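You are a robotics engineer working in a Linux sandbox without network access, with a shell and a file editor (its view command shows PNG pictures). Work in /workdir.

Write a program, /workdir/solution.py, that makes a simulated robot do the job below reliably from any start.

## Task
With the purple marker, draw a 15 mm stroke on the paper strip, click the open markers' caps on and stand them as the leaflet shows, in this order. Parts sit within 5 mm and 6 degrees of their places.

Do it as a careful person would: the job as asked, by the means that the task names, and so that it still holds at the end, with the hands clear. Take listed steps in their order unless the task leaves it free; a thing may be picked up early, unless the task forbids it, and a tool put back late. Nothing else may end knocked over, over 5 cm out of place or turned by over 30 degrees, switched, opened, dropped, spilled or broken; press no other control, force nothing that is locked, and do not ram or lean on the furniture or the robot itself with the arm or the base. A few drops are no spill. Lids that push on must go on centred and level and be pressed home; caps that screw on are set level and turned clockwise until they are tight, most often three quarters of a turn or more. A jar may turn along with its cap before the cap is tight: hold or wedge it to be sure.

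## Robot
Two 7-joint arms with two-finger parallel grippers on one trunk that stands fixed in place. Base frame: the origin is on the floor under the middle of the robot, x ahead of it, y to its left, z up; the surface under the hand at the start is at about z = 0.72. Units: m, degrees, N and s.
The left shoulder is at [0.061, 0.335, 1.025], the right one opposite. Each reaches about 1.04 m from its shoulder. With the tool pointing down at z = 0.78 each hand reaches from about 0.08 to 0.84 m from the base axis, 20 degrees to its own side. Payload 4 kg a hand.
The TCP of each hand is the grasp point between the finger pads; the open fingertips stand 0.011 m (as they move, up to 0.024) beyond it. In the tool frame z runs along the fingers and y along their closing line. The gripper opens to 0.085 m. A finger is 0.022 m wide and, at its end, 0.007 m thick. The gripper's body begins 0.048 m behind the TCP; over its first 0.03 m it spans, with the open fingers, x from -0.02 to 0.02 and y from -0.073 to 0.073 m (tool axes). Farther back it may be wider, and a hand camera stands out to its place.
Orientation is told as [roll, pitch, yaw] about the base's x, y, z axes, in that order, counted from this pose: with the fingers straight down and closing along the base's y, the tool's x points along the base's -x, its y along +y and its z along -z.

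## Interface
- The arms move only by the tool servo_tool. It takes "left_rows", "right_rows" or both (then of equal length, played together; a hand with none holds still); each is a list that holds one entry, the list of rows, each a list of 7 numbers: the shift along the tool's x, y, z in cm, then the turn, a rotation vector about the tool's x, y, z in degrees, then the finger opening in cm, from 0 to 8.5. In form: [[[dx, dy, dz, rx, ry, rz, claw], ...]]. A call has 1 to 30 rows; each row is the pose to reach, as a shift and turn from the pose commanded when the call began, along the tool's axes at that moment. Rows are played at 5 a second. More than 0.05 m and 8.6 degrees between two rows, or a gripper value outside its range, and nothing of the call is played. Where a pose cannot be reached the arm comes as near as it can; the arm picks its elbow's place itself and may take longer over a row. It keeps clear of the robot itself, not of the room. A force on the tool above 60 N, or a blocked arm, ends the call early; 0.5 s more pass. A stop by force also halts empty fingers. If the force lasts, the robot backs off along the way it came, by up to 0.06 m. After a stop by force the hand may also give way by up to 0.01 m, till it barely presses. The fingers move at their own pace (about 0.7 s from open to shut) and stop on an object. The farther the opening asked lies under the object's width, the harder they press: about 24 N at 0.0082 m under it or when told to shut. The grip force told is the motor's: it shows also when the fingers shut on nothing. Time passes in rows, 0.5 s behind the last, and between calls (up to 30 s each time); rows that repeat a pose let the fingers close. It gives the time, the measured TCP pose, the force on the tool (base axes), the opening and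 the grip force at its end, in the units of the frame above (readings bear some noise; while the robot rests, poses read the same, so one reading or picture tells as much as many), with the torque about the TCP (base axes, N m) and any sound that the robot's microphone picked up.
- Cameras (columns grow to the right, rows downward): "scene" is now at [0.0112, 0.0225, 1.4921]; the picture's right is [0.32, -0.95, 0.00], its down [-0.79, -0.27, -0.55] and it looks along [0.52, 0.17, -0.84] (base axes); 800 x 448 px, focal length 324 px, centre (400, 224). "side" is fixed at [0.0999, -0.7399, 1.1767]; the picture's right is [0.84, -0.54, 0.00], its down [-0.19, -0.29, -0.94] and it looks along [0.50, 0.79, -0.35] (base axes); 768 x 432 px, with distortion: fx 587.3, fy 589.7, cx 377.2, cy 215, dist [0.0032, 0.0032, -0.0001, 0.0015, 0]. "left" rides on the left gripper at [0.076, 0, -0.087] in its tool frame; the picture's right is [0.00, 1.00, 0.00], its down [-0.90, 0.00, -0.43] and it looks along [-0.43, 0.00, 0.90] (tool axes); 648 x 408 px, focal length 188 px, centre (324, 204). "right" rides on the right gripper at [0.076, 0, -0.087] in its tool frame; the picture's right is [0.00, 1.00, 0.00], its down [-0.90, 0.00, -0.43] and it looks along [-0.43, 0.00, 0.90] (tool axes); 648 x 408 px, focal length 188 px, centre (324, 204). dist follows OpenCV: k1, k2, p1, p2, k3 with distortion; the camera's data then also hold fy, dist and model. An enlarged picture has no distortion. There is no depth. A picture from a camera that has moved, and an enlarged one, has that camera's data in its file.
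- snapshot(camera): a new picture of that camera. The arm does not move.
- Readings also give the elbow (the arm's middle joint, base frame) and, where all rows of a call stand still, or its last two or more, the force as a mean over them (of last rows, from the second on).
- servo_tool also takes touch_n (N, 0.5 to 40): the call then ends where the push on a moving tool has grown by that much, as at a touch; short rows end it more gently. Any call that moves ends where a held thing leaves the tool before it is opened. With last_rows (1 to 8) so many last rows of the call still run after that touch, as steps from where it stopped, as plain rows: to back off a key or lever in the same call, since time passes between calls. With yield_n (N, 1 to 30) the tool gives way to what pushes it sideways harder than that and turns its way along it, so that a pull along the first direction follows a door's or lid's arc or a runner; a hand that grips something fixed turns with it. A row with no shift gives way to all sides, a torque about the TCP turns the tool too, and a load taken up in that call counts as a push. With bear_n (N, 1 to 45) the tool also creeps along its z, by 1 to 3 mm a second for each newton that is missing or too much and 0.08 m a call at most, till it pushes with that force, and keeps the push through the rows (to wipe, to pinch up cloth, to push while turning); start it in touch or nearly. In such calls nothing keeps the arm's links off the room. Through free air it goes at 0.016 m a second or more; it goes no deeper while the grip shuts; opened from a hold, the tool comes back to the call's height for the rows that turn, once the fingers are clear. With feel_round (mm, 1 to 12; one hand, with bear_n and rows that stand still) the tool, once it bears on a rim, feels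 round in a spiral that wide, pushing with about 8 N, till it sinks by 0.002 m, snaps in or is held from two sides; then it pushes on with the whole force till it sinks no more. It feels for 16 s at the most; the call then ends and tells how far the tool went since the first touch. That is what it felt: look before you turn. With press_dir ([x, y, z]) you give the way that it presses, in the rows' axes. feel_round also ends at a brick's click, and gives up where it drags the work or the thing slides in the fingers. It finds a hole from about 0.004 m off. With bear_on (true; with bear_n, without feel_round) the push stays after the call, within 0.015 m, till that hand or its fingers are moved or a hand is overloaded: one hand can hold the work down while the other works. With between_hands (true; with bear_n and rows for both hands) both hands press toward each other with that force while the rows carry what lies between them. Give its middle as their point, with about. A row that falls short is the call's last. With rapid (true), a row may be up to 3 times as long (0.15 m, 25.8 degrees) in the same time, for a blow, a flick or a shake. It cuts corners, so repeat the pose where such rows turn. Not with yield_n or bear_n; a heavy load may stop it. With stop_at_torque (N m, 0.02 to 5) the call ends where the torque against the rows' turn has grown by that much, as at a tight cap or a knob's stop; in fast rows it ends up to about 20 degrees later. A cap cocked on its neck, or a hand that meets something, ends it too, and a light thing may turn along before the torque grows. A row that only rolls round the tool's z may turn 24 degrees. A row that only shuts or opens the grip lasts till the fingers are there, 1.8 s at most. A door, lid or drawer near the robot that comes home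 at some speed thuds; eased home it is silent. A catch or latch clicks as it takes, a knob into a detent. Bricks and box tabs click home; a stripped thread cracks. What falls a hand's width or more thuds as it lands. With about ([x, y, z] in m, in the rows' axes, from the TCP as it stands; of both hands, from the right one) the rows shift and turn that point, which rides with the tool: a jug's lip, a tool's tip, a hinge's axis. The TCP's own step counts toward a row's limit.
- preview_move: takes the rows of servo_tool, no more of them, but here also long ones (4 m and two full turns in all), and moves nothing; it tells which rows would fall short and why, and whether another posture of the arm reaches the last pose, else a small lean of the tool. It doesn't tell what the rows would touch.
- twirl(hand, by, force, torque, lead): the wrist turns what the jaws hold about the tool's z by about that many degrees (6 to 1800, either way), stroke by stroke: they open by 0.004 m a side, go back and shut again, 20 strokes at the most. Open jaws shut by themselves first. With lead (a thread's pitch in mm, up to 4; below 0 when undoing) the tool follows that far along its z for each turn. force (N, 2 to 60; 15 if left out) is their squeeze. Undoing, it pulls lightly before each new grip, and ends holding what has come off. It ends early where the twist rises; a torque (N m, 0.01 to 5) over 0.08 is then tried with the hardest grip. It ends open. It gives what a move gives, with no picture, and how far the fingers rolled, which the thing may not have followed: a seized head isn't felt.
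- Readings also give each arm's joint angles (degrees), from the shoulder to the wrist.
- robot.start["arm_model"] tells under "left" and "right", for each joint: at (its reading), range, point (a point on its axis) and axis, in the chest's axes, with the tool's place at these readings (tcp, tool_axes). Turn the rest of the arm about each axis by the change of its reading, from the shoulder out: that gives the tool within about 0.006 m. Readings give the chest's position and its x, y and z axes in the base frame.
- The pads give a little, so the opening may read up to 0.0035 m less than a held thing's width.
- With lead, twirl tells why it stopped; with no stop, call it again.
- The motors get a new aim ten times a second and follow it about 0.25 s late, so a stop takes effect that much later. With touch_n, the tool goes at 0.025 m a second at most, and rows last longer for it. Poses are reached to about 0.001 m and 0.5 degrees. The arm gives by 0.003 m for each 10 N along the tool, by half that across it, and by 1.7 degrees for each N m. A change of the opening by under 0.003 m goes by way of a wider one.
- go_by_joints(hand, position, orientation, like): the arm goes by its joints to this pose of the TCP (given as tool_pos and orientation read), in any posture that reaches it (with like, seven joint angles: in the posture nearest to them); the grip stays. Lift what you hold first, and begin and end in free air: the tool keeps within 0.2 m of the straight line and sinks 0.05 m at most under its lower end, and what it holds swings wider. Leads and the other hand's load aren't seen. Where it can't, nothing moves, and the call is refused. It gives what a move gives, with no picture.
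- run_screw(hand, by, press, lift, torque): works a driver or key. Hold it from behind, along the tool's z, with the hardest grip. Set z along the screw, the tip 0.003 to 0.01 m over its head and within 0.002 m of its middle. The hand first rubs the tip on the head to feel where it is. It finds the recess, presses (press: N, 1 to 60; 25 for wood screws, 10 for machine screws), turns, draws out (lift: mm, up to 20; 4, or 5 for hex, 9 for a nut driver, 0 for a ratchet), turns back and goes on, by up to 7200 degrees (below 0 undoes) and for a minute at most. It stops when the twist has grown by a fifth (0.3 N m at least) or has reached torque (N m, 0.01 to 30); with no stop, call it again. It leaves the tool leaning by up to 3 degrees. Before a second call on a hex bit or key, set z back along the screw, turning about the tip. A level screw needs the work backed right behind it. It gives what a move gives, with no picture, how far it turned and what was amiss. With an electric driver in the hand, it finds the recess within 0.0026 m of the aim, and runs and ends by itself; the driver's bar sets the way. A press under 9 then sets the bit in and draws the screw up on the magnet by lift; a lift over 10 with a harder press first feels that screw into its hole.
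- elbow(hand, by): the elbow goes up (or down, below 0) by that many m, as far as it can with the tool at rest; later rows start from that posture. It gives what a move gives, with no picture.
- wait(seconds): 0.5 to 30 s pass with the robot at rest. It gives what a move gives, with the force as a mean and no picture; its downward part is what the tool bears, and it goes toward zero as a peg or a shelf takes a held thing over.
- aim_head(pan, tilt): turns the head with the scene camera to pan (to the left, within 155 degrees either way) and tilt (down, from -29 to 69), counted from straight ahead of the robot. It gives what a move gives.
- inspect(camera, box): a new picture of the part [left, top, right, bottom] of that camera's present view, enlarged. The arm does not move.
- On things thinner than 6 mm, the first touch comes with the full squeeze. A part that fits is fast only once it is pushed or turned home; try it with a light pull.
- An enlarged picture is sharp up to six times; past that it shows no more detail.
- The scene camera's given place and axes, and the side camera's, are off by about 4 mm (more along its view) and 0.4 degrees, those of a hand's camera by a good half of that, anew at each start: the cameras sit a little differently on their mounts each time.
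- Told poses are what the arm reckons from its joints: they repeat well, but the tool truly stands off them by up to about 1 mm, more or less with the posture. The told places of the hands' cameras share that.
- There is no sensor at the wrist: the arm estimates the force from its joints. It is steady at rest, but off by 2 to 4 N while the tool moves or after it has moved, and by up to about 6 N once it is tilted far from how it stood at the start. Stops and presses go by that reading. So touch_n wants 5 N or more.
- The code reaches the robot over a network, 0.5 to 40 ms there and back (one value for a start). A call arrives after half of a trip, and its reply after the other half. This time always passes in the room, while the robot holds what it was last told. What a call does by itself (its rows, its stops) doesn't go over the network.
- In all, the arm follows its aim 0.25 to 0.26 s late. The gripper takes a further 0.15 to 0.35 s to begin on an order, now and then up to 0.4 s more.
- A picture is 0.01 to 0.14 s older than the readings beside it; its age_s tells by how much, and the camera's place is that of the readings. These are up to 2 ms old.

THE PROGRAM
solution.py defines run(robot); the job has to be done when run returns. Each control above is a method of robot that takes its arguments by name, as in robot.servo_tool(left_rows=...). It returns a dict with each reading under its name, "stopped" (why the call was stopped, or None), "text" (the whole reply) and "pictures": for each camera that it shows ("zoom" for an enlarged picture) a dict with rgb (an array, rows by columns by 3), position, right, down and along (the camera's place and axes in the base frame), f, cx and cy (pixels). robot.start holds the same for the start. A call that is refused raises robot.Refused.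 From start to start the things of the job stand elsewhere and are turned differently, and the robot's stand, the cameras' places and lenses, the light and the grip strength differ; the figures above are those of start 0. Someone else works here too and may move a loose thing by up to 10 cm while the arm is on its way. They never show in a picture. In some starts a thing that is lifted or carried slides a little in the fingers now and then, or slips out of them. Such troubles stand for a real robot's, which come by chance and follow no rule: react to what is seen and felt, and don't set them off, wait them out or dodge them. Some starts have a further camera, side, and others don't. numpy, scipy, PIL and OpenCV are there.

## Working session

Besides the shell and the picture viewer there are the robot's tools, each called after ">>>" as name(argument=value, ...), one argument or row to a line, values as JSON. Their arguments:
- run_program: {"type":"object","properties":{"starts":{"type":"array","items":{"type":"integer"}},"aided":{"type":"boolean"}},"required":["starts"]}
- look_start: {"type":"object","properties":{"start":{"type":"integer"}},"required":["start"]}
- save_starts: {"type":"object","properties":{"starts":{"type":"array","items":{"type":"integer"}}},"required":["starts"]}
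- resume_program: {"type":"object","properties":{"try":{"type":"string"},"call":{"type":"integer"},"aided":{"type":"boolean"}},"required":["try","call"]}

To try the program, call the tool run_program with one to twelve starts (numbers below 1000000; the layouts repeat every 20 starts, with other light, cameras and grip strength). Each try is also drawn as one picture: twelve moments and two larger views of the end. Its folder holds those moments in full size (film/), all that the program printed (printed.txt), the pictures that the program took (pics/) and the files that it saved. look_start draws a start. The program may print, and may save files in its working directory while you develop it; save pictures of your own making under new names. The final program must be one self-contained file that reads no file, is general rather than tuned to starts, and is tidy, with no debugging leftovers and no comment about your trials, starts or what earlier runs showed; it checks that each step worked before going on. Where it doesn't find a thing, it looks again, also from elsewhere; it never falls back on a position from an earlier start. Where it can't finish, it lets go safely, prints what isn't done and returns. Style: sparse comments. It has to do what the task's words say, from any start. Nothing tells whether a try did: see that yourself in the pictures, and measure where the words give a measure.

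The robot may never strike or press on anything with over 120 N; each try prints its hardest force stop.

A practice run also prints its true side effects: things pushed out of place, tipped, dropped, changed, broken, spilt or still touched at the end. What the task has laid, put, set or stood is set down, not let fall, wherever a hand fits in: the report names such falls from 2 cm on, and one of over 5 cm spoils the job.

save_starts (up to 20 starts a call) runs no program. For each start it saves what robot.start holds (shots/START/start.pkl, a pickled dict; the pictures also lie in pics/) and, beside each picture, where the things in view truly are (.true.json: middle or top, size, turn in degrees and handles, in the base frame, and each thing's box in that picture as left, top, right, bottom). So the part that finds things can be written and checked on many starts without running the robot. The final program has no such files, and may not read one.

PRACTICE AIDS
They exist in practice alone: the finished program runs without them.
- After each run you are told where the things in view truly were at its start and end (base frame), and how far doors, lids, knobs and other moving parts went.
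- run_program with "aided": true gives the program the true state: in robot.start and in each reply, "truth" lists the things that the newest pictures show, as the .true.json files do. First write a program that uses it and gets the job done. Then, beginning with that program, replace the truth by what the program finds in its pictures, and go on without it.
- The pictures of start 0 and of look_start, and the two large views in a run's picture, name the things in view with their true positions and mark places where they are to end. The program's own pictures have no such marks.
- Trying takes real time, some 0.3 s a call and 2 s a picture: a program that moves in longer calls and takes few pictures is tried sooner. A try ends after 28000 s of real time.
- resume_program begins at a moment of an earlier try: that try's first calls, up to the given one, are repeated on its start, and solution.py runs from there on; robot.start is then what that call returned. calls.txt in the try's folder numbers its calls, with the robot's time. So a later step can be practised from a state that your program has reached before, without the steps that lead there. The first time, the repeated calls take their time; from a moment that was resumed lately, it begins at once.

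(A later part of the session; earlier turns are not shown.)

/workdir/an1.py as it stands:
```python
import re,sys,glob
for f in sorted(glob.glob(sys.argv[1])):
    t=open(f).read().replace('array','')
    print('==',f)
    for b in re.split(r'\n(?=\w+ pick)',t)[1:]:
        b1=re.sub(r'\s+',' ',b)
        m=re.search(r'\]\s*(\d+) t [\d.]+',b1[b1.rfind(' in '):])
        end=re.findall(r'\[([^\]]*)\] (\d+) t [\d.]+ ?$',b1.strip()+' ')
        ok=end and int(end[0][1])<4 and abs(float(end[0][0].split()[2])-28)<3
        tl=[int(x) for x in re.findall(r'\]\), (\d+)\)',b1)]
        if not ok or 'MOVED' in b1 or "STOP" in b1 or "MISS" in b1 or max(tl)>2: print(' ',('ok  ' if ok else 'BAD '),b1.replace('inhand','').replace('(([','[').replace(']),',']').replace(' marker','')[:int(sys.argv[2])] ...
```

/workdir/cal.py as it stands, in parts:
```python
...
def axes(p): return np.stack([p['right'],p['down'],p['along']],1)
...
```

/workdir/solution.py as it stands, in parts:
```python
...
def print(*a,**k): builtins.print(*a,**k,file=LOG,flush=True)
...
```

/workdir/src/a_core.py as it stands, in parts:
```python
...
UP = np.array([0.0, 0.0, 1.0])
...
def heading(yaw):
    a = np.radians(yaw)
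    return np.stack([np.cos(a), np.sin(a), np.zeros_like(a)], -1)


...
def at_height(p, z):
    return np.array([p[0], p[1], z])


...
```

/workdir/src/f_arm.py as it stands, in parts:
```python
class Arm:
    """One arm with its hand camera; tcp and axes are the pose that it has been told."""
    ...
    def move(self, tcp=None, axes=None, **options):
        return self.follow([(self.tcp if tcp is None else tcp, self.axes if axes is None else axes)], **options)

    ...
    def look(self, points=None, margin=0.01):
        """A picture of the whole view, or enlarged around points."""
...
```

>>> run_program(
  starts=[108,109,110,111,112,113,115,116,117,118,119],
  aided=true,
)

```text
start 108: the program ran to its end; ended at 384 s after 236 calls; force stops 0; side effects: none; picture: runs/014_start108/film.png
truly, at the start (base frame, m): purple marker middle [0.442, -0.237, 0.738], turned -90.0 degrees; paper strip middle [0.575, -0.077, 0.724], its own corners [[0.426, -0.032, 0.722], [0.427, -0.126, 0.735], [0.724, -0.122, 0.732], [0.723, -0.027, 0.721]], 100% lying open; bamboo stand middle [0.467, 0.002, 0.743], turned -137.0 degrees; yellow marker middle [0.442, -0.33, 0.738], turned -90.0 degrees; orange marker middle [0.443, -0.175, 0.738], turned -90.0 degrees; pink marker middle [0.442, -0.392, 0.738], turned -90.0 degrees; lime marker middle [0.442, -0.299, 0.738], turned -90.0 degrees; teal marker middle [0.443, -0.206, 0.738], turned -90.0 degrees; brown marker middle [0.442, -0.359, 0.738], turned -90.0 degrees; grey marker middle [0.442, -0.268, 0.738], turned -90.0 degrees; yellow marker cap middle [0.444, 0.306, 0.745], turned -90.0 degrees; orange marker cap middle [0.487, 0.264, 0.745], turned -90.0 degrees; pink marker cap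 middle [0.444, 0.39, 0.745], turned -90.0 degrees; purple marker cap middle [0.488, 0.348, 0.745], turned -90.0 degrees; lime marker cap middle [0.443, 0.264, 0.745], turned -90.0 degrees; teal marker cap middle [0.488, 0.39, 0.745], turned -90.0 degrees
truly, at the end (base frame, m): purple marker middle [0.44, -0.062, 0.794], turned 33.0 degrees; paper strip middle [0.575, -0.077, 0.724], its own corners [[0.426, -0.032, 0.722], [0.427, -0.126, 0.735], [0.724, -0.122, 0.732], [0.723, -0.027, 0.721]], 100% lying open; bamboo stand middle [0.467, 0.002, 0.743], turned -137.0 degrees; yellow marker middle [0.533, 0.024, 0.794], turned 28.0 degrees; orange marker middle [0.502, -0.005, 0.794], turned -13.0 degrees; pink marker middle [0.471, -0.034, 0.794], turned 10.0 degrees; lime marker middle [0.501, 0.058, 0.794], turned 11.0 degrees; teal marker middle [0.47, 0.029, 0.794], turned 7.0 degrees; brown marker middle [0.44, 0.0, 0.794], turned -36.0 degrees; grey marker middle [0.409, -0.029, 0.794], turned -14.0 degrees; yellow marker cap middle [0.533, 0.024, 0.849], turned -90.0 degrees; orange marker cap middle [0.502, -0.005, 0.849], turned -90.0 degrees; pink marker cap middle [0.471, -0.034, 0.849], turned -90.0 degrees; purple marker cap middle [0.44, -0.062, 0.849], turned -90.0 degrees; lime marker cap middle [0.501, 0.058, 0.849], turned -88.0 degrees; teal marker cap middle [0.47, 0.029, 0.849], turned -90.0 degrees

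start 109: the program ran to its end; ended at 360 s after 216 calls; force stops 0; side effects: none; picture: runs/014_start109/film.png
truly, at the start (base frame, m): purple marker middle [0.593, -0.213, 0.738], turned -91.0 degrees; paper strip middle [0.715, -0.023, 0.724], its own corners [[0.569, 0.031, 0.722], [0.565, -0.063, 0.735], [0.861, -0.067, 0.75], [0.866, 0.02, 0.72]], 100% lying open; bamboo stand middle [0.691, 0.163, 0.745], turned -9.0 degrees; yellow marker middle [0.591, -0.306, 0.738], turned -91.0 degrees; orange marker middle [0.594, -0.151, 0.738], turned -91.0 degrees; pink marker middle [0.59, -0.368, 0.738], turned -91.0 degrees; lime marker middle [0.592, -0.275, 0.738], turned -91.0 degrees; teal marker middle [0.594, -0.182, 0.738], turned -91.0 degrees; brown marker middle [0.591, -0.335, 0.738], turned -91.0 degrees; grey marker middle [0.593, -0.244, 0.738], turned -91.0 degrees; yellow marker cap middle [0.601, 0.331, 0.745], turned -91.0 degrees; orange marker cap middle [0.645, 0.288, 0.745], turned -91.0 degrees; pink marker cap middle [0.603, 0.415, 0.745], turned -91.0 degrees; purple marker cap middle [0.646, 0.372, 0.745], turned -91.0 degrees; lime marker cap middle [0.601, 0.289, 0.745], turned -91.0 degrees; teal marker cap middle [0.647, 0.414, 0.745], turned -91.0 degrees
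truly, at the end (base frame, m): purple marker middle [0.758, 0.182, 0.796], turned 31.0 degrees; paper strip middle [0.715, -0.023, 0.724], its own corners [[0.569, 0.031, 0.722], [0.565, -0.063, 0.735], [0.861, -0.067, 0.75], [0.866, 0.02, 0.72]], 100% lying open; bamboo stand middle [0.691, 0.163, 0.745], turned -9.0 degrees; yellow marker middle [0.633, 0.203, 0.794], turned 33.0 degrees; orange marker middle [0.674, 0.196, 0.795], turned -17.0 degrees; pink marker middle [0.716, 0.189, 0.795], turned 11.0 degrees; lime marker middle [0.625, 0.157, 0.794], turned 10.0 degrees; teal marker middle [0.667, 0.151, 0.795], turned 9.0 degrees; brown marker middle [0.708, 0.143, 0.796], turned -39.0 degrees; grey marker middle [0.749, 0.136, 0.796], turned -16.0 degrees; yellow marker cap middle [0.632, 0.203, 0.849], turned -90.0 degrees; orange marker cap middle [0.673, 0.196, 0.85], turned -91.0 degrees; pink marker cap middle [0.715, 0.19, 0.851], turned -91.0 degrees; purple marker cap middle [0.757, 0.183, 0.851], turned -91.0 degrees; lime marker cap middle [0.624, 0.158, 0.85], turned -91.0 degrees; teal marker cap middle [0.667, 0.151, 0.85], turned -91.0 degrees

start 110: the program ran to its end; ended at 352 s after 216 calls; force stops 0; side effects: none; picture: runs/014_start110/film.png
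truly, at the start (base frame, m): purple marker middle [0.518, -0.216, 0.738], turned -88.0 degrees; paper strip middle [0.625, -0.027, 0.726], its own corners [[0.476, 0.018, 0.72], [0.477, -0.075, 0.738], [0.774, -0.071, 0.741], [0.773, 0.023, 0.724]], 100% lying open; bamboo stand middle [0.572, 0.063, 0.745], turned -23.0 degrees; yellow marker middle [0.521, -0.309, 0.738], turned -88.0 degrees; orange marker middle [0.517, -0.154, 0.738], turned -88.0 degrees; pink marker middle [0.522, -0.371, 0.738], turned -88.0 degrees; lime marker middle [0.52, -0.278, 0.738], turned -88.0 degrees; teal marker middle [0.517, -0.185, 0.738], turned -88.0 degrees; brown marker middle [0.522, -0.339, 0.738], turned -88.0 degrees; grey marker middle [0.519, -0.247, 0.738], turned -88.0 degrees; yellow marker cap middle [0.502, 0.327, 0.745], turned -88.0 degrees; orange marker cap middle [0.547, 0.286, 0.745], turned -88.0 degrees; pink marker cap middle [0.5, 0.411, 0.745], turned -88.0 degrees; purple marker cap middle [0.545, 0.37, 0.745], turned -88.0 degrees; lime marker cap middle [0.503, 0.285, 0.745], turned -88.0 degrees; teal marker cap middle [0.544, 0.412, 0.745], turned -88.0 degrees
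truly, at the end (base frame, m): purple marker middle [0.641, 0.067, 0.796], turned 32.0 degrees; paper strip middle [0.626, -0.027, 0.726], its own corners [[0.476, 0.017, 0.72], [0.478, -0.076, 0.738], [0.775, -0.069, 0.742], [0.773, 0.024, 0.724]], 100% lying open; bamboo stand middle [0.572, 0.063, 0.745], turned -23.0 degrees; yellow marker middle [0.524, 0.115, 0.794], turned 31.0 degrees; orange marker middle [0.563, 0.099, 0.795], turned -14.0 degrees; pink marker middle [0.602, 0.083, 0.795], turned 7.0 degrees; lime marker middle [0.506, 0.071, 0.795], turned 11.0 degrees; teal marker middle [0.545, 0.056, 0.795], turned 9.0 degrees; brown marker middle [0.584, 0.039, 0.796], turned -36.0 degrees; grey marker middle [0.623, 0.024, 0.796], turned -12.0 degrees; yellow marker cap middle [0.524, 0.116, 0.849], turned -88.0 degrees; orange marker cap middle [0.563, 0.1, 0.85], turned -89.0 degrees; pink marker cap middle [0.601, 0.084, 0.851], turned -88.0 degrees; purple marker cap middle [0.64, 0.068, 0.851], turned -88.0 degrees; lime marker cap middle [0.506, 0.072, 0.85], turned -88.0 degrees; teal marker cap middle [0.545, 0.057, 0.851], turned -88.0 degrees

start 111: the program ran to its end; ended at 309 s after 175 calls; force stops 0; side effects: set brown is still touched; set brown/cap is still touched; picture: runs/014_start111/film.png
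truly, at the start (base frame, m): purple marker middle [0.454, -0.086, 0.738], turned -88.0 degrees; paper strip middle [0.575, 0.073, 0.724], its own corners [[0.426, 0.119, 0.722], [0.426, 0.026, 0.736], [0.723, 0.031, 0.742], [0.723, 0.122, 0.72]], 100% lying open; bamboo stand middle [0.496, 0.181, 0.745], turned -19.0 degrees; yellow marker middle [0.458, -0.179, 0.738], turned -88.0 degrees; orange marker middle [0.452, -0.024, 0.738], turned -88.0 degrees; pink marker middle [0.46, -0.241, 0.738], turned -88.0 degrees; lime marker middle [0.457, -0.148, 0.738], turned -88.0 degrees; teal marker middle [0.453, -0.055, 0.738], turned -88.0 degrees; brown marker middle [0.459, -0.209, 0.738], turned -88.0 degrees; grey marker middle [0.455, -0.117, 0.738], turned -88.0 degrees; yellow marker cap middle [0.431, 0.456, 0.745], turned -88.0 degrees; orange marker cap middle [0.477, 0.416, 0.745], turned -88.0 degrees; pink marker cap middle [0.428, 0.54, 0.745], turned -88.0 degrees; purple marker cap middle [0.473, 0.5, 0.745], turned -88.0 degrees; lime marker cap middle [0.433, 0.414, 0.745], turned -88.0 degrees; teal marker cap middle [0.472, 0.542, 0.745], turned -88.0 degrees
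truly, at the end (base frame, m): purple marker middle [0.564, 0.189, 0.796], turned 31.0 degrees; paper strip middle [0.575, 0.073, 0.724], its own corners [[0.426, 0.119, 0.722], [0.426, 0.026, 0.736], [0.723, 0.031, 0.742], [0.723, 0.122, 0.72]], 100% lying open; bamboo stand middle [0.496, 0.181, 0.745], turned -19.0 degrees; yellow marker middle [0.445, 0.229, 0.794], turned 36.0 degrees; orange marker middle [0.485, 0.216, 0.795], turned -18.0 degrees; pink marker middle [0.524, 0.203, 0.796], turned 10.0 degrees; lime marker middle [0.43, 0.186, 0.794], turned 8.0 degrees; teal marker middle [0.47, 0.172, 0.795], turned 11.0 degrees; brown marker middle [0.55, 0.072, 0.951], turned -36.0 degrees; grey marker middle [0.455, -0.116, 0.738], turned -88.0 degrees; yellow marker cap middle [0.444, 0.23, 0.849], turned -87.0 degrees; orange marker cap middle [0.484, 0.216, 0.85], turned -87.0 degrees; pink marker cap middle [0.523, 0.203, 0.851], turned -86.0 degrees; purple marker cap middle [0.563, 0.19, 0.852], turned -87.0 degrees; lime marker cap middle [0.429, 0.186, 0.849], turned -87.0 degrees; teal marker cap middle [0.469, 0.173, 0.85], turned -87.0 degrees

start 112: the program ran to its end; ended at 323 s after 197 calls; force stops 0; side effects: set brown is still touched; set brown/cap is still touched; picture: runs/014_start112/film.png
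truly, at the start (base frame, m): purple marker middle [0.549, -0.07, 0.738], turned -90.0 degrees; paper strip middle [0.675, 0.072, 0.726], its own corners [[0.527, 0.121, 0.72], [0.526, 0.03, 0.742], [0.823, 0.025, 0.737], [0.824, 0.119, 0.72]], 100% lying open; bamboo stand middle [0.644, 0.212, 0.743], turned 73.0 degrees; yellow marker middle [0.549, -0.163, 0.738], turned -90.0 degrees; orange marker middle [0.549, -0.008, 0.738], turned -90.0 degrees; pink marker middle [0.55, -0.225, 0.738], turned -90.0 degrees; lime marker middle [0.549, -0.132, 0.738], turned -90.0 degrees; teal marker middle [0.549, -0.039, 0.738], turned -90.0 degrees; brown marker middle [0.549, -0.192, 0.738], turned -90.0 degrees; grey marker middle [0.549, -0.101, 0.738], turned -90.0 degrees; yellow marker cap middle [0.545, 0.474, 0.745], turned -90.0 degrees; orange marker cap middle [0.589, 0.432, 0.745], turned -90.0 degrees; pink marker cap middle [0.545, 0.558, 0.745], turned -90.0 degrees; purple marker cap middle [0.589, 0.516, 0.745], turned -90.0 degrees; lime marker cap middle [0.545, 0.432, 0.745], turned -90.0 degrees; teal marker cap middle [0.589, 0.558, 0.745], turned -90.0 degrees
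truly, at the end (base frame, m): purple marker middle [0.634, 0.281, 0.794], turned 31.0 degrees; paper strip middle [0.675, 0.072, 0.726], its own corners [[0.527, 0.121, 0.72], [0.526, 0.03, 0.742], [0.823, 0.025, 0.737], [0.824, 0.119, 0.72]], 100% lying open; bamboo stand middle [0.644, 0.212, 0.743], turned 73.0 degrees; yellow marker middle [0.597, 0.16, 0.794], turned 31.0 degrees; orange marker middle [0.609, 0.2, 0.794], turned -13.0 degrees; pink marker middle [0.621, 0.241, 0.794], turned 8.0 degrees; lime marker middle [0.642, 0.147, 0.794], turned 8.0 degrees; teal marker middle [0.792, 0.206, 0.728], turned -150.0 degrees; brown marker middle [0.548, 0.072, 0.953], turned -34.0 degrees; grey marker middle [0.549, -0.101, 0.738], turned -90.0 degrees; yellow marker cap middle [0.597, 0.16, 0.849], turned -90.0 degrees; orange marker cap middle [0.609, 0.2, 0.849], turned -90.0 degrees; pink marker cap middle [0.621, 0.241, 0.849], turned -90.0 degrees; purple marker cap middle [0.633, 0.281, 0.849], turned -90.0 degrees; lime marker cap middle [0.641, 0.147, 0.85], turned -89.0 degrees; teal marker cap middle [0.82, 0.158, 0.729], turned -151.0 degrees

start 113: the program ran to its end; ended at 360 s after 212 calls; force stops 0; side effects: none; picture: runs/014_start113/film.png
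truly, at the start (base frame, m): purple marker middle [0.598, -0.187, 0.738], turned -91.0 degrees; paper strip middle [0.725, -0.028, 0.724], its own corners [[0.576, 0.018, 0.722], [0.577, -0.076, 0.736], [0.874, -0.072, 0.733], [0.873, 0.023, 0.721]], 100% lying open; bamboo stand middle [0.596, 0.085, 0.743], turned -24.0 degrees; yellow marker middle [0.596, -0.28, 0.738], turned -91.0 degrees; orange marker middle [0.6, -0.125, 0.738], turned -91.0 degrees; pink marker middle [0.595, -0.342, 0.738], turned -91.0 degrees; lime marker middle [0.597, -0.249, 0.738], turned -91.0 degrees; teal marker middle [0.599, -0.156, 0.738], turned -91.0 degrees; brown marker middle [0.595, -0.309, 0.738], turned -91.0 degrees; grey marker middle [0.598, -0.218, 0.738], turned -91.0 degrees; yellow marker cap middle [0.609, 0.356, 0.745], turned -91.0 degrees; orange marker cap middle [0.652, 0.313, 0.745], turned -91.0 degrees; pink marker cap middle [0.611, 0.44, 0.745], turned -91.0 degrees; purple marker cap middle [0.654, 0.397, 0.745], turned -91.0 degrees; lime marker cap middle [0.608, 0.314, 0.745], turned -91.0 degrees; teal marker cap middle [0.655, 0.439, 0.745], turned -91.0 degrees
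truly, at the end (base frame, m): purple marker middle [0.666, 0.086, 0.794], turned 31.0 degrees; paper strip middle [0.725, -0.028, 0.724], its own corners [[0.576, 0.018, 0.722], [0.577, -0.076, 0.736], [0.874, -0.072, 0.733], [0.873, 0.023, 0.721]], 100% lying open; bamboo stand middle [0.596, 0.085, 0.743], turned -24.0 degrees; yellow marker middle [0.551, 0.138, 0.794], turned 30.0 degrees; orange marker middle [0.588, 0.12, 0.794], turned -17.0 degrees; pink marker middle [0.627, 0.102, 0.794], turned 8.0 degrees; lime marker middle [0.531, 0.095, 0.794], turned 7.0 degrees; teal marker middle [0.571, 0.078, 0.794], turned 9.0 degrees; brown marker middle [0.609, 0.062, 0.794], turned -37.0 degrees; grey marker middle [0.647, 0.044, 0.794], turned -14.0 degrees; yellow marker cap middle [0.551, 0.138, 0.849], turned -91.0 degrees; orange marker cap middle [0.588, 0.12, 0.849], turned -90.0 degrees; pink marker cap middle [0.627, 0.102, 0.849], turned -91.0 degrees; purple marker cap middle [0.666, 0.086, 0.849], turned -91.0 degrees; lime marker cap middle [0.531, 0.095, 0.849], turned -92.0 degrees; teal marker cap middle [0.571, 0.078, 0.849], turned -91.0 degrees

start 115: the program ran to its end; ended at 377 s after 226 calls; force stops 0; side effects: none; picture: runs/014_start115/film.png
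truly, at the start (base frame, m): purple marker middle [0.568, -0.157, 0.738], turned -95.0 degrees; paper strip middle [0.724, 0.023, 0.724], its own corners [[0.575, 0.069, 0.72], [0.577, -0.025, 0.738], [0.874, -0.021, 0.735], [0.872, 0.073, 0.72]], 100% lying open; bamboo stand middle [0.606, 0.134, 0.743], turned -11.0 degrees; yellow marker middle [0.56, -0.25, 0.738], turned -95.0 degrees; orange marker middle [0.573, -0.095, 0.738], turned -95.0 degrees; pink marker middle [0.555, -0.312, 0.738], turned -95.0 degrees; lime marker middle [0.563, -0.219, 0.738], turned -95.0 degrees; teal marker middle [0.571, -0.126, 0.738], turned -95.0 degrees; brown marker middle [0.558, -0.279, 0.738], turned -95.0 degrees; grey marker middle [0.565, -0.188, 0.738], turned -95.0 degrees; yellow marker cap middle [0.612, 0.384, 0.745], turned -95.0 degrees; orange marker cap middle [0.653, 0.339, 0.745], turned -95.0 degrees; pink marker cap middle [0.619, 0.468, 0.745], turned -95.0 degrees; purple marker cap middle [0.66, 0.423, 0.745], turned -95.0 degrees; lime marker cap middle [0.609, 0.343, 0.745], turned -95.0 degrees; teal marker cap middle [0.663, 0.464, 0.745], turned -95.0 degrees
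truly, at the end (base frame, m): purple marker middle [0.674, 0.151, 0.794], turned 30.0 degrees; paper strip middle [0.724, 0.023, 0.724], its own corners [[0.575, 0.069, 0.72], [0.577, -0.025, 0.738], [0.874, -0.021, 0.735], [0.872, 0.073, 0.72]], 100% lying open; bamboo stand middle [0.606, 0.134, 0.743], turned -11.0 degrees; yellow marker middle [0.549, 0.174, 0.794], turned 29.0 degrees; orange marker middle [0.591, 0.166, 0.794], turned -18.0 degrees; pink marker middle [0.632, 0.159, 0.794], turned 7.0 degrees; lime marker middle [0.541, 0.129, 0.794], turned 7.0 degrees; teal marker middle [0.581, 0.121, 0.794], turned 8.0 degrees; brown marker middle [0.624, 0.113, 0.794], turned -13.0 degrees; grey marker middle [0.664, 0.106, 0.794], turned -13.0 degrees; yellow marker cap middle [0.549, 0.174, 0.849], turned -95.0 degrees; orange marker cap middle [0.591, 0.166, 0.849], turned -95.0 degrees; pink marker cap middle [0.632, 0.159, 0.849], turned -95.0 degrees; purple marker cap middle [0.674, 0.151, 0.849], turned -95.0 degrees; lime marker cap middle [0.541, 0.129, 0.849], turned -95.0 degrees; teal marker cap middle [0.581, 0.121, 0.849], turned -95.0 degrees

start 116: the program ran to its end; ended at 370 s after 216 calls; force stops 0; side effects: none; picture: runs/014_start116/film.png
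truly, at the start (base frame, m): purple marker middle [0.529, -0.164, 0.738], turned -88.0 degrees; paper strip middle [0.625, 0.023, 0.724], its own corners [[0.476, 0.069, 0.72], [0.477, -0.024, 0.738], [0.774, -0.022, 0.733], [0.773, 0.073, 0.72]], 100% lying open; bamboo stand middle [0.492, 0.143, 0.743], turned 36.0 degrees; yellow marker middle [0.532, -0.257, 0.738], turned -88.0 degrees; orange marker middle [0.527, -0.102, 0.738], turned -88.0 degrees; pink marker middle [0.534, -0.319, 0.738], turned -88.0 degrees; lime marker middle [0.531, -0.226, 0.738], turned -88.0 degrees; teal marker middle [0.528, -0.133, 0.738], turned -88.0 degrees; brown marker middle [0.533, -0.286, 0.738], turned -88.0 degrees; grey marker middle [0.53, -0.195, 0.738], turned -88.0 degrees; yellow marker cap middle [0.509, 0.379, 0.745], turned -88.0 degrees; orange marker cap middle [0.554, 0.339, 0.745], turned -88.0 degrees; pink marker cap middle [0.506, 0.463, 0.745], turned -88.0 degrees; purple marker cap middle [0.552, 0.423, 0.745], turned -88.0 degrees; lime marker cap middle [0.51, 0.337, 0.745], turned -88.0 degrees; teal marker cap middle [0.55, 0.465, 0.745], turned -88.0 degrees
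truly, at the end (base frame, m): purple marker middle [0.526, 0.204, 0.794], turned 32.0 degrees; paper strip middle [0.625, 0.023, 0.724], its own corners [[0.476, 0.069, 0.72], [0.477, -0.024, 0.738], [0.774, -0.022, 0.733], [0.773, 0.073, 0.72]], 100% lying open; bamboo stand middle [0.492, 0.143, 0.743], turned 36.0 degrees; yellow marker middle [0.424, 0.13, 0.794], turned 28.0 degrees; orange marker middle [0.458, 0.155, 0.794], turned -17.0 degrees; pink marker middle [0.492, 0.18, 0.794], turned 8.0 degrees; lime marker middle [0.45, 0.093, 0.794], turned 8.0 degrees; teal marker middle [0.484, 0.117, 0.794], turned 6.0 degrees; brown marker middle [0.519, 0.142, 0.794], turned -38.0 degrees; grey marker middle [0.552, 0.166, 0.794], turned -16.0 degrees; yellow marker cap middle [0.424, 0.13, 0.849], turned -87.0 degrees; orange marker cap middle [0.458, 0.155, 0.849], turned -88.0 degrees; pink marker cap middle [0.492, 0.18, 0.849], turned -88.0 degrees; purple marker cap middle [0.526, 0.204, 0.849], turned -87.0 degrees; lime marker cap middle [0.45, 0.093, 0.849], turned -88.0 degrees; teal marker cap middle [0.484, 0.117, 0.849], turned -88.0 degrees

start 117: the program ran to its end; ended at 361 s after 214 calls; force stops 0; side effects: none; picture: runs/014_start117/film.png
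truly, at the start (base frame, m): purple marker middle [0.527, -0.198, 0.738], turned -92.0 degrees; paper strip middle [0.675, -0.028, 0.724], its own corners [[0.525, 0.017, 0.722], [0.527, -0.076, 0.735], [0.824, -0.073, 0.733], [0.822, 0.022, 0.72]], 100% lying open; bamboo stand middle [0.548, 0.074, 0.743], turned -126.0 degrees; yellow marker middle [0.524, -0.291, 0.738], turned -92.0 degrees; orange marker middle [0.529, -0.136, 0.738], turned -92.0 degrees; pink marker middle [0.522, -0.353, 0.738], turned -92.0 degrees; lime marker middle [0.525, -0.26, 0.738], turned -92.0 degrees; teal marker middle [0.528, -0.167, 0.738], turned -92.0 degrees; brown marker middle [0.523, -0.32, 0.738], turned -92.0 degrees; grey marker middle [0.526, -0.229, 0.738], turned -92.0 degrees; yellow marker cap middle [0.541, 0.345, 0.745], turned -92.0 degrees; orange marker cap middle [0.584, 0.302, 0.745], turned -92.0 degrees; pink marker cap middle [0.544, 0.429, 0.745], turned -92.0 degrees; purple marker cap middle [0.586, 0.386, 0.745], turned -92.0 degrees; lime marker cap middle [0.54, 0.303, 0.745], turned -92.0 degrees; teal marker cap middle [0.588, 0.428, 0.745], turned -92.0 degrees
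truly, at the end (base frame, m): purple marker middle [0.534, 0.007, 0.794], turned 37.0 degrees; paper strip middle [0.675, -0.028, 0.724], its own corners [[0.525, 0.017, 0.722], [0.527, -0.076, 0.736], [0.824, -0.073, 0.733], [0.822, 0.022, 0.72]], 100% lying open; bamboo stand middle [0.548, 0.074, 0.743], turned -126.0 degrees; yellow marker middle [0.609, 0.108, 0.794], turned 30.0 degrees; orange marker middle [0.584, 0.074, 0.794], turned -18.0 degrees; pink marker middle [0.559, 0.041, 0.794], turned 8.0 degrees; lime marker middle [0.571, 0.135, 0.794], turned 7.0 degrees; teal marker middle [0.547, 0.102, 0.794], turned 9.0 degrees; brown marker middle [0.522, 0.067, 0.794], turned -37.0 degrees; grey marker middle [0.498, 0.034, 0.794], turned -11.0 degrees; yellow marker cap middle [0.609, 0.108, 0.849], turned -92.0 degrees; orange marker cap middle [0.584, 0.074, 0.849], turned -91.0 degrees; pink marker cap middle [0.559, 0.041, 0.849], turned -92.0 degrees; purple marker cap middle [0.534, 0.007, 0.849], turned -92.0 degrees; lime marker cap middle [0.571, 0.135, 0.849], turned -92.0 degrees; teal marker cap middle [0.547, 0.102, 0.849], turned -93.0 degrees

start 118: the program ran to its end; ended at 373 s after 216 calls; force stops 0; side effects: none; picture: runs/014_start118/film.png
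truly, at the start (base frame, m): purple marker middle [0.6, -0.141, 0.738], turned -89.0 degrees; paper strip middle [0.725, 0.023, 0.724], its own corners [[0.576, 0.068, 0.722], [0.578, -0.025, 0.738], [0.875, -0.021, 0.734], [0.873, 0.074, 0.72]], 100% lying open; bamboo stand middle [0.607, 0.128, 0.743], turned 111.0 degrees; yellow marker middle [0.602, -0.234, 0.738], turned -89.0 degrees; orange marker middle [0.599, -0.079, 0.738], turned -89.0 degrees; pink marker middle [0.604, -0.296, 0.738], turned -89.0 degrees; lime marker middle [0.602, -0.203, 0.738], turned -89.0 degrees; teal marker middle [0.6, -0.11, 0.738], turned -89.0 degrees; brown marker middle [0.603, -0.263, 0.738], turned -89.0 degrees; grey marker middle [0.601, -0.172, 0.738], turned -89.0 degrees; yellow marker cap middle [0.586, 0.402, 0.745], turned -89.0 degrees; orange marker cap middle [0.631, 0.361, 0.745], turned -89.0 degrees; pink marker cap middle [0.584, 0.486, 0.745], turned -89.0 degrees; purple marker cap middle [0.629, 0.445, 0.745], turned -89.0 degrees; lime marker cap middle [0.587, 0.36, 0.745], turned -89.0 degrees; teal marker cap middle [0.628, 0.487, 0.745], turned -89.0 degrees
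truly, at the end (base frame, m): purple marker middle [0.557, 0.177, 0.794], turned 35.0 degrees; paper strip middle [0.725, 0.023, 0.724], its own corners [[0.576, 0.068, 0.722], [0.578, -0.025, 0.738], [0.875, -0.021, 0.734], [0.873, 0.074, 0.72]], 100% lying open; bamboo stand middle [0.607, 0.128, 0.743], turned 111.0 degrees; yellow marker middle [0.602, 0.058, 0.794], turned 31.0 degrees; orange marker middle [0.587, 0.098, 0.794], turned -12.0 degrees; pink marker middle [0.572, 0.138, 0.794], turned 9.0 degrees; lime marker middle [0.645, 0.076, 0.794], turned 8.0 degrees; teal marker middle [0.629, 0.115, 0.794], turned 9.0 degrees; brown marker middle [0.614, 0.153, 0.794], turned -36.0 degrees; grey marker middle [0.599, 0.192, 0.794], turned -14.0 degrees; yellow marker cap middle [0.602, 0.058, 0.849], turned -88.0 degrees; orange marker cap middle [0.587, 0.098, 0.849], turned -88.0 degrees; pink marker cap middle [0.572, 0.138, 0.849], turned -87.0 degrees; purple marker cap middle [0.557, 0.177, 0.849], turned -87.0 degrees; lime marker cap middle [0.645, 0.076, 0.849], turned -88.0 degrees; teal marker cap middle [0.629, 0.115, 0.849], turned -88.0 degrees

start 119: the program ran to its end; ended at 387 s after 232 calls; force stops 0; side effects: none; picture: runs/014_start119/film.png
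truly, at the start (base frame, m): purple marker middle [0.635, -0.245, 0.738], turned -88.0 degrees; paper strip middle [0.725, -0.077, 0.724], its own corners [[0.576, -0.032, 0.72], [0.577, -0.124, 0.738], [0.874, -0.122, 0.733], [0.873, -0.027, 0.72]], 100% lying open; bamboo stand middle [0.642, 0.077, 0.744], turned 157.0 degrees; yellow marker middle [0.638, -0.338, 0.738], turned -88.0 degrees; orange marker middle [0.634, -0.183, 0.738], turned -88.0 degrees; pink marker middle [0.64, -0.4, 0.738], turned -88.0 degrees; lime marker middle [0.637, -0.307, 0.738], turned -88.0 degrees; teal marker middle [0.635, -0.214, 0.738], turned -88.0 degrees; brown marker middle [0.639, -0.367, 0.738], turned -88.0 degrees; grey marker middle [0.636, -0.275, 0.738], turned -88.0 degrees; yellow marker cap middle [0.619, 0.298, 0.745], turned -88.0 degrees; orange marker cap middle [0.664, 0.258, 0.745], turned -88.0 degrees; pink marker cap middle [0.616, 0.382, 0.745], turned -88.0 degrees; purple marker cap middle [0.662, 0.342, 0.745], turned -88.0 degrees; lime marker cap middle [0.62, 0.256, 0.745], turned -88.0 degrees; teal marker cap middle [0.66, 0.384, 0.745], turned -88.0 degrees
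truly, at the end (base frame, m): purple marker middle [0.572, 0.075, 0.794], turned 34.0 degrees; paper strip middle [0.726, -0.077, 0.724], its own corners [[0.577, -0.031, 0.72], [0.578, -0.124, 0.738], [0.875, -0.123, 0.734], [0.874, -0.028, 0.72]], 100% lying open; bamboo stand middle [0.642, 0.077, 0.744], turned 157.0 degrees; yellow marker middle [0.688, 0.025, 0.796], turned 40.0 degrees; orange marker middle [0.649, 0.042, 0.795], turned -14.0 degrees; pink marker middle [0.61, 0.058, 0.795], turned 9.0 degrees; lime marker middle [0.834, -0.038, 0.728], turned 48.0 degrees; teal marker middle [0.666, 0.084, 0.796], turned 11.0 degrees; brown marker middle [0.628, 0.101, 0.795], turned -36.0 degrees; grey marker middle [0.589, 0.118, 0.794], turned -14.0 degrees; yellow marker cap middle [0.687, 0.025, 0.851], turned -88.0 degrees; orange marker cap middle [0.648, 0.042, 0.851], turned -87.0 degrees; pink marker cap middle [0.609, 0.058, 0.85], turned -88.0 degrees; purple marker cap middle [0.571, 0.075, 0.849], turned -85.0 degrees; lime marker cap middle [0.792, -0.002, 0.729], turned -131.0 degrees; teal marker cap middle [0.666, 0.084, 0.851], turned -88.0 degrees
```

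```bash
cd /workdir; python3 an1.py 'runs/014*/log.txt' 400; grep -h -e MOVED -e STOP runs/014*/log.txt | wc -l
```

```text
== runs/014_start108/log.txt
  ok   orange pick cap True 0.0165 True 0.0151  [ 0.2, 0.2, -0. ] 1) 0.0165 [ 7.4, -0.7, 15.2] 0) click True snap [-0.3 -0.1 2.5] [ 1.3 -2.2 10.4] over [-0.1, 0. , -0. ] 1) 0.0165 [-0.3 1.1 0. ] MISS (0, 0) [ 0.4 -0.5 138. ] in False [ 1.4 -0.5 100. ] [-0.1 -0.1 28. ] 0 t 142.9
  ok   lime pick cap True 0.0165 True 0.0151  [ 1.3, -0.1, -1.2] 4) 0.0165 [ 8. , -1.1, 16.1] 0) click True snap [-0.4 -1.5 2.1] [-2. 2. 10.1] over [ 3.4, -2.4, -0.8] 3) 0.0165 [ 0.9 0.2 -0.2] MISS (0, 0) [ -0.5 -0.2 138.6] MISS (2, 0) [ 2.9 -0.3 138.8] MISS (-2, 0) [ -2.1 1.1 138.4] MISS (0, 2) [ 1.4 1.7 138.9] MISS (0, -2) [ -1.1 -0.8 138.7] MISS (4, 0) [ 3.5 -2.3 138.7] MISS (-4, 0) [ -4.3 1.2 138.4] 
  ok   grey pick cap True 0.0165 True 0.0151  None 0.0165 [ 6.4, -0.4, 15.7] 0) click True snap [-0.7 0.9 2.2] [-0.9 1.9 9.7] over [ 1.4, -1.3, -0. ] 1) 0.0165 [ 1. 0. -1.] MISS (0, 0) [ 1. 0.2 137.6] MISS (2, 0) [ 0.9 0. 137.8] in False [-1.7 0.4 99.6] [-0.3 -0.5 28. ] 0 t 383.6 
== runs/014_start109/log.txt
  ok   yellow pick cap True 0.0168 True 0.0152  [ 0.4, -0.9, -1.1] 3) 0.0163 [ 8.6, 0.6, 14.5] 0) click True snap [-0.8 -1.6 1.6] [-2.1 1.7 7.5] over [ 1.9, -0.8, -1.1] 1) 0.0163 [ 0.5 -0.5 0.1] MISS (0, 0) [ 0.6 -1.1 137.7] MISS (2, 0) [ 1.1 -0.4 137.4] in False [-1.1 0.7 99.6] [-0.3 1.5 26. ] 1 t 107.0
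== runs/014_start110/log.txt
  ok   orange pick cap True 0.0168 True 0.0151  [-1.6, 0.2, 0.6] 1) 0.0168 [ 7.5, -0.5, 15.7] 0) click True snap [ 0.3 -0.6 1.9] [-3. 1.7 8.3] over [-1.1, 0.7, 0.8] 1) 0.0168 [-1.1 -0.4 0.2] MISS (0, 0) [ 1.5 -0.5 135.4] in True [ 2.2 -1.3 98.1] [-1. 1.1 27. ] 1 t 142.6
  ok   grey pick cap True 0.0163 True 0.0151  None 0.0163 [ 8.8, 0.4, 14.9] 1) click True snap [-0.7 -0.6 1.8] [-5.5 1.1 5.2] over [-0.6, -1.4, -0.4] 1) 0.0163 [ 0. -0.2 -0.6] MISS (0, 0) [ 0.6 -1.2 138.1] in False [ 2.3 -1.1 100.3] [-0.3 1.3 28. ] 1 t 351.5 
== runs/014_start111/log.txt
  BAD  brown pick cap True 0.0164 True 0.0152  None 0.0164 [ 8.3, -0.7, 17. ] 0) click False None [ 0.6 -0.1 19.9] [ 0.9 0.7 -0.2] NO SNAP 
== runs/014_start112/log.txt
  ok   lime pick cap True 0.0167 True 0.0151  [-0.8, 0.6, 0.6] 1) 0.0167 [ 6.5, -1.2, 15.9] 0) click True snap [ 0.3 -0.1 2.3] [-1.6 2.5 9.8] over [-0.7, 0.5, -0.4] 1) 0.0167 [-0.4 -0.1 0.4] MISS (0, 0) [ 0.2 0.1 138.3] in False [ 2.4 -1.1 100.6] [ 0.2 0.2 28. ] 1 t 232.1
  BAD  teal pick cap True 0.0167 True 0.0151  [-0.3, -0.7, 1.9] 1) 0.0167 [ 9., -1., 16.] 0) click True snap [-0.1 -0.2 2. ] [-1.9 2.9 10. ] over [ 0.4, -0.3, 1.4] 0) 0.0167 [ 0.2 -0.5 -0.4] MISS (0, 0) [ 0.9 -0.5 136.7] MISS (2, 0) [ 1.6 -0.5 136.8] MISS (-2, 0) [ -1.8 1.3 137.1] MISS (0, 2) [ 0.7 1.4 137.1] MISS (0, -2) [ -1.3 -1.3 137.1] MISS (4, 0) [ 4.6 -1.6 136.7] MISS (-4, 0) [ -4.3 1.6 137.1] MIS
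  BAD  brown pick cap True 0.0164 True 0.0151  None 0.0164 [ 9.2, -0.1, 16.6] 0) click False None [ 0.9 -0.2 21.9] [-0.8 1. 1.2] NO SNAP 
== runs/014_start113/log.txt
== runs/014_start115/log.txt
  ok   lime pick cap True 0.0167 True 0.0152  [-0.3, -0.3, 0.4] 1) 0.0167 [ 6.5, -0.9, 14.1] 0) click True snap [-0.7 -0. 1.7] [-2. -1.1 7.9] over [0.6, 0.4, 0.4] 1) 0.0165 [-0.8 -0.5 0.6] MISS (0, 0) [ 0. -0.1 137.5] MISS (2, 0) [ 2.2 0.3 137.5] MISS (-2, 0) [ -1.7 0.3 137.5] MISS (0, 2) [ 0.6 2.1 137.6] MISS (0, -2) [ -1.5 -1.6 137.4] in False [ 3.7 -2.6 99.9] [ 0.1 -0.3 28. ] 0 t 242.1
  ok   grey pick cap True 0.0167 True 0.0152  None 0.0167 [ 6.1, -0.2, 15.5] 0) click True snap [-0.5 -0.6 1.7] [-2.2 0.9 10.2] over [1.3, 0. , 0.2] 1) 0.0167 [-0.1 -0.1 -0.2] MISS (0, 0) [ 0.5 -0. 136.7] MISS (2, 0) [ 1.6 -1.3 137.2] in False [-1.5 1.4 98.9] [-0.6 0.7 28. ] 0 t 377.0 
== runs/014_start116/log.txt
  ok   purple pick cap True 0.0165 True 0.0152  [ 0.5, 0.2, -0.6] 1) 0.0165 [ 7. , -0.6, 16.2] 0) click True snap [0.4 0.4 2.5] [-3.7 1.4 11.4] over [-0.9, 0.3, -0.8] 1) 0.0165 [-0.3 -0.6 -0.2] MISS (0, 0) [ 0.6 0.4 138.3] in False [ 2.3 -0.9 100.5] [ 0.1 0.5 28. ] 0 t 62.8
  ok   brown pick cap True 0.0165 True 0.0152  None 0.0165 [ 7.8, -0.3, 14.6] 0) click True snap [-0.7 -1.4 2.5] [-4.2 1.6 11.8] over [ 1.3, 0. , -4.8] 1) 0.0165 [-0.5 0.6 -0.2] MISS (0, 0) [ -0.2 -0.8 142.1] in False [ 1.5 -0.9 104.4] [ 0. 0.4 28. ] 0 t 328.4
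== runs/014_start117/log.txt
  ok   orange pick cap True 0.0168 True 0.0151  [-0.7, -0.2, 0.6] 1) 0.0168 [ 8.8, -0.7, 15.4] 0) click True snap [-0.2 -0. 3.5] [-1.5 -0.5 11.1] over [-1. , 0.4, -0.6] 1) 0.0168 [-0. -0.2 0.6] MISS (0, 0) [ 0.7 0.4 137.5] in False [ 1.3 -0.7 99.7] [ 0.2 0.1 28. ] 0 t 147.0
== runs/014_start118/log.txt
  ok   purple pick cap True 0.0164 True 0.0152  [ 1.2, -0.9, -1.7] 4) 0.0164 [ 7.5, -0.7, 14.9] 0) click True snap [-0.6 0.5 1.8] [-2.1 3.2 8.5] over [ 2.8, -1.8, -2.1] 2) 0.0164 [-0.4 -1.4 0.1] MISS (0, 0) [ -0. 0.9 139.5] MISS (2, 0) [ 2.2 -1.9 139.6] in False [ -2.1 1. 101.7] [-0.3 0.6 28. ] 0 t 66.0
== runs/014_start119/log.txt
  ok   yellow pick cap True 0.0168 True 0.0152  [0.2, 0.7, 0.6] 5) 0.0164 [ 7.6, -0.4, 15.3] 0) click True snap [ 0.1 -0.3 3.6] [-3.1 1.4 9.3] over [-0.7, 0.4, -0.1] 0) 0.0164 [ 0.8 0.1 -0.9] MOVED insert purple cap [0.57, 0.075, 0.849] -87.0 -> [0.57, 0.07, 0.849] -87.0 2 t 99.6 in False [ 1.1 -0.6 99.8] MOVED up purple cap [0.57, 0.07, 0.849] -87.0 -> [0.571, 0.074, 0.849] -85.0 1 t 102.5 [-0.7 -0.7 29
  BAD  lime pick cap True 0.0168 True 0.0156  [-0.9, -0.1, 1. ] 1) 0.0168 [ 8.3, -0.3, 15.9] 0) click True snap [-0.8 -0.2 2.3] [-4.2 0.3 7.7] over [-1.2, 1.4, 0.3] 1) 0.0168 [ 0.3 -0.2 -0.3] MISS (0, 0) [ 1. -1.2 138.2] MISS (2, 0) [ 1.1 -0.6 138.8] MISS (-2, 0) [ -1. 0.7 138.8] MISS (0, 2) [ 0.5 1.8 138.8] MISS (0, -2) [ -0.7 -1.6 138.7] MISS (4, 0) [ 3.1 -1.9 138.7] MISS (-4, 0) [ -3.3 1.1 138.3] MISS
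2
```

```bash
cd /workdir
head -32 runs/014_start113/calls.txt | tr '\n' ';'; head -3 runs/014_start113/log.txt
cat > exp.py <<'E'
np.set_printoptions(suppress=True,linewidth=200,precision=1)
def run(robot):
    L=Arm(robot,'left'); L.claw=0; L.look(); t0=L.tcp.copy(); H=heading(-25); S=heading(65)
    def probe(o,n):
        L.look(); L.move(t0+o-0.005*UP); ok=L.move(t0+o-0.020*UP,step=0.005,touch_n=n); z=(L.felt-t0)[2]*1000; L.move(t0+o-0.003*UP); return round(z,1)
    for n in (6,12):
        print(n,'y',[(d,probe(S*d/1000,n)) for d in (-3,-2,-1.5,-1,0,1,1.5,2,3)])
    for n in (6,):
        print(n,'x',[(d,probe(H*d/1000,n)) for d in (0,-1,1,-1.5,1.5,-2,2,-3,3)])
    for o in (S*0.003,H*0.003,-H*0.003,-S*0.002-H*0.002):
        L.look(); L.move(t0+o-0.005*UP); L.move(t0+o-0.020*UP,step=0.005,touch_n=6); z=(L.felt-t0)*1000
        L.move(bear_n=8,feel_round=4,press_dir=(L.axes.T@-UP).tolist(),hold=2)
        T={t['name']:t for t in L.reply['truth']}
        print(o*1000,z,'->',(L.felt-t0)*1000,L.reply['stopped'],L.reply['t'],[l for l in L.reply['text'].split('\n') if not l.startswith(('left','right','chest','head','t:','truth'))],T['purple marker'])
        L.move(at_height(L.tcp,t0[2]))
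E
cat src/a_core.py src/f_arm.py exp.py > solution.py
```

```text
1 9.3 s go_by_joints;2 17.6 s go_by_joints;3 17.6 s snapshot;4 17.7 s snapshot;5 20.6 s servo_tool;6 20.7 s inspect;7 23.3 s servo_tool;8 25.0 s servo_tool;9 27.1 s servo_tool;10 30.3 s servo_tool;11 30.3 s inspect;12 32.7 s servo_tool;13 34.3 s servo_tool;14 39.0 s servo_tool;15 41.3 s servo_tool;16 41.3 s inspect;17 41.4 s inspect;18 42.1 s servo_tool;19 44.5 s servo_tool;20 46.0 s servo_tool;21 47.1 s servo_tool;22 52.0 s servo_tool;23 53.1 s servo_tool;24 53.2 s inspect;25 54.5 s servo_tool;26 54.5 s inspect;27 57.5 s servo_tool;28 59.0 s servo_tool;29 60.1 s servo_tool;30 60.1 s inspect;31 63.0 s servo_tool;32 63.0 s inspect;[-7.8, 21.2, -7.9, 77.7, 2.9, 81.2, 0.2] [27.1, 23.6, 18.1, 74.7, -7.1, 83.0, -9.4]
purple pick cap True 0.0167 marker True 0.0152 inhand (array([ 0.5, -0.1,  1.5]), 1) 0.0167 marker (array([ 7.3, -1.4, 15.9]), 0)
  click True snap [-0.1  0.2  1.8] [-1.1 -1.1 10.3]   over (array([ 0.3, -0.8,  0.6]), 1) 0.0167 [ 0.1  0.1 -0.6] in False [ 0.6  0.2 99. ] [ 0.7  0.1 28. ] 0 t 60.1
```

>>> resume_program(
  try="014_start113",
  call=26,
  aided=true,
)

```text
start 113: the program ran to its end; ended at 214 s after 129 calls; force stops 0; side effects: set purple/cap is still touched; picture: runs/015_start113/film.png
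truly, at the start (base frame, m): purple marker middle [0.598, -0.187, 0.738], turned -91.0 degrees; paper strip middle [0.725, -0.028, 0.724], its own corners [[0.576, 0.018, 0.722], [0.577, -0.076, 0.736], [0.874, -0.072, 0.733], [0.873, 0.023, 0.721]], 100% lying open; bamboo stand middle [0.596, 0.085, 0.743], turned -24.0 degrees; yellow marker middle [0.596, -0.28, 0.738], turned -91.0 degrees; orange marker middle [0.6, -0.125, 0.738], turned -91.0 degrees; pink marker middle [0.595, -0.342, 0.738], turned -91.0 degrees; lime marker middle [0.597, -0.249, 0.738], turned -91.0 degrees; teal marker middle [0.599, -0.156, 0.738], turned -91.0 degrees; brown marker middle [0.595, -0.309, 0.738], turned -91.0 degrees; grey marker middle [0.598, -0.218, 0.738], turned -91.0 degrees; yellow marker cap middle [0.609, 0.356, 0.745], turned -91.0 degrees; orange marker cap middle [0.652, 0.313, 0.745], turned -91.0 degrees; pink marker cap middle [0.611, 0.44, 0.745], turned -91.0 degrees; purple marker cap middle [0.654, 0.397, 0.745], turned -91.0 degrees; lime marker cap middle [0.608, 0.314, 0.745], turned -91.0 degrees; teal marker cap middle [0.655, 0.439, 0.745], turned -91.0 degrees
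truly, at the end (base frame, m): purple marker middle [0.656, 0.089, 0.838], turned 33.0 degrees; paper strip middle [0.725, -0.028, 0.724], its own corners [[0.576, 0.018, 0.722], [0.577, -0.076, 0.736], [0.874, -0.072, 0.733], [0.873, 0.023, 0.721]], 100% lying open; bamboo stand middle [0.596, 0.085, 0.743], turned -24.0 degrees; yellow marker middle [0.596, -0.28, 0.738], turned -91.0 degrees; orange marker middle [0.6, -0.125, 0.738], turned -91.0 degrees; pink marker middle [0.595, -0.342, 0.738], turned -91.0 degrees; lime marker middle [0.597, -0.249, 0.738], turned -91.0 degrees; teal marker middle [0.599, -0.156, 0.738], turned -91.0 degrees; brown marker middle [0.595, -0.31, 0.738], turned -91.0 degrees; grey marker middle [0.598, -0.218, 0.738], turned -91.0 degrees; yellow marker cap middle [0.609, 0.356, 0.745], turned -91.0 degrees; orange marker cap middle [0.652, 0.313, 0.745], turned -91.0 degrees; pink marker cap middle [0.611, 0.44, 0.745], turned -91.0 degrees; purple marker cap middle [0.66, 0.086, 0.893], turned -89.0 degrees; lime marker cap middle [0.608, 0.314, 0.745], turned -91.0 degrees; teal marker cap middle [0.655, 0.439, 0.745], turned -91.0 degrees
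6 y [(-3, np.float64(-12.3)), (-2, np.float64(-20.4)), (-1.5, np.float64(-20.5)), (-1, np.float64(-19.5)), (0, np.float64(-19.7)), (1, np.float64(-19.9)), (1.5, np.float64(-19.5)), (2, np.float64(-11.7)), (3, np.float64(-11.6))]
12 y [(-3, np.float64(-19.6)), (-2, np.float64(-19.6)), (-1.5, np.float64(-19.0)), (-1, np.float64(-20.6)), (0, np.float64(-19.5)), (1, np.float64(-20.2)), (1.5, np.float64(-12.0)), (2, np.float64(-12.2)), (3, np.float64(-11.8))]
6 x [(0, np.float64(-11.9)), (-1, np.float64(-11.9)), (1, np.float64(-12.1)), (-1.5, np.float64(-12.1)), (1.5, np.float64(-12.0)), (-2, np.float64(-12.0)), (2, np.float64(-12.1)), (-3, np.float64(-12.0)), (3, np.float64(-12.0))]
[1.3 2.7 0. ] [  2.6   3.8 -11.6] -> [  2.3   3.6 -12.3] None 152.3 ['the left tool went since the first touch: [-0.0007, 0.0003, -0.0004]'] {'name': 'purple marker', 'centre': [0.666, 0.092, 0.832], 'size': [0.016, 0.016, 0.132], 'yaw': 31.0, 'tilt': 3, 'foot_top_z': [0.765, 0.898]}
[ 2.7 -1.3  0. ] [  4.   -1.  -12.7] -> [  4.   -1.8 -13.5] None 172.4 ['the left tool went since the first touch: [-0.0005, 0.0001, -0.0006]'] {'name': 'purple marker', 'centre': [0.667, 0.087, 0.831], 'size': [0.016, 0.016, 0.132], 'yaw': 31.0, 'tilt': 4, 'foot_top_z': [0.765, 0.897]}
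[-2.7  1.3 -0. ] [ -2.6   2.  -12.6] -> [ -2.3   1.3 -13.6] None 192.7 ['the left tool went since the first touch: [-0.0001, -0.0005, -0.0006]'] {'name': 'purple marker', 'centre': [0.661, 0.09, 0.832], 'size': [0.016, 0.016, 0.132], 'yaw': 32.0, 'tilt': 4, 'foot_top_z': [0.765, 0.898]}
[-2.7 -1.  -0. ] [ -2.4  -0.5 -13.2] -> [ -3.   -0.1 -14.3] None 212.8 ['the left tool went since the first touch: [-0.0009, 0.0004, -0.0006]'] {'name': 'purple marker', 'centre': [0.66, 0.089, 0.832], 'size': [0.016, 0.016, 0.132], 'yaw': 32.0, 'tilt': 5, 'foot_top_z': [0.765, 0.898]}
```

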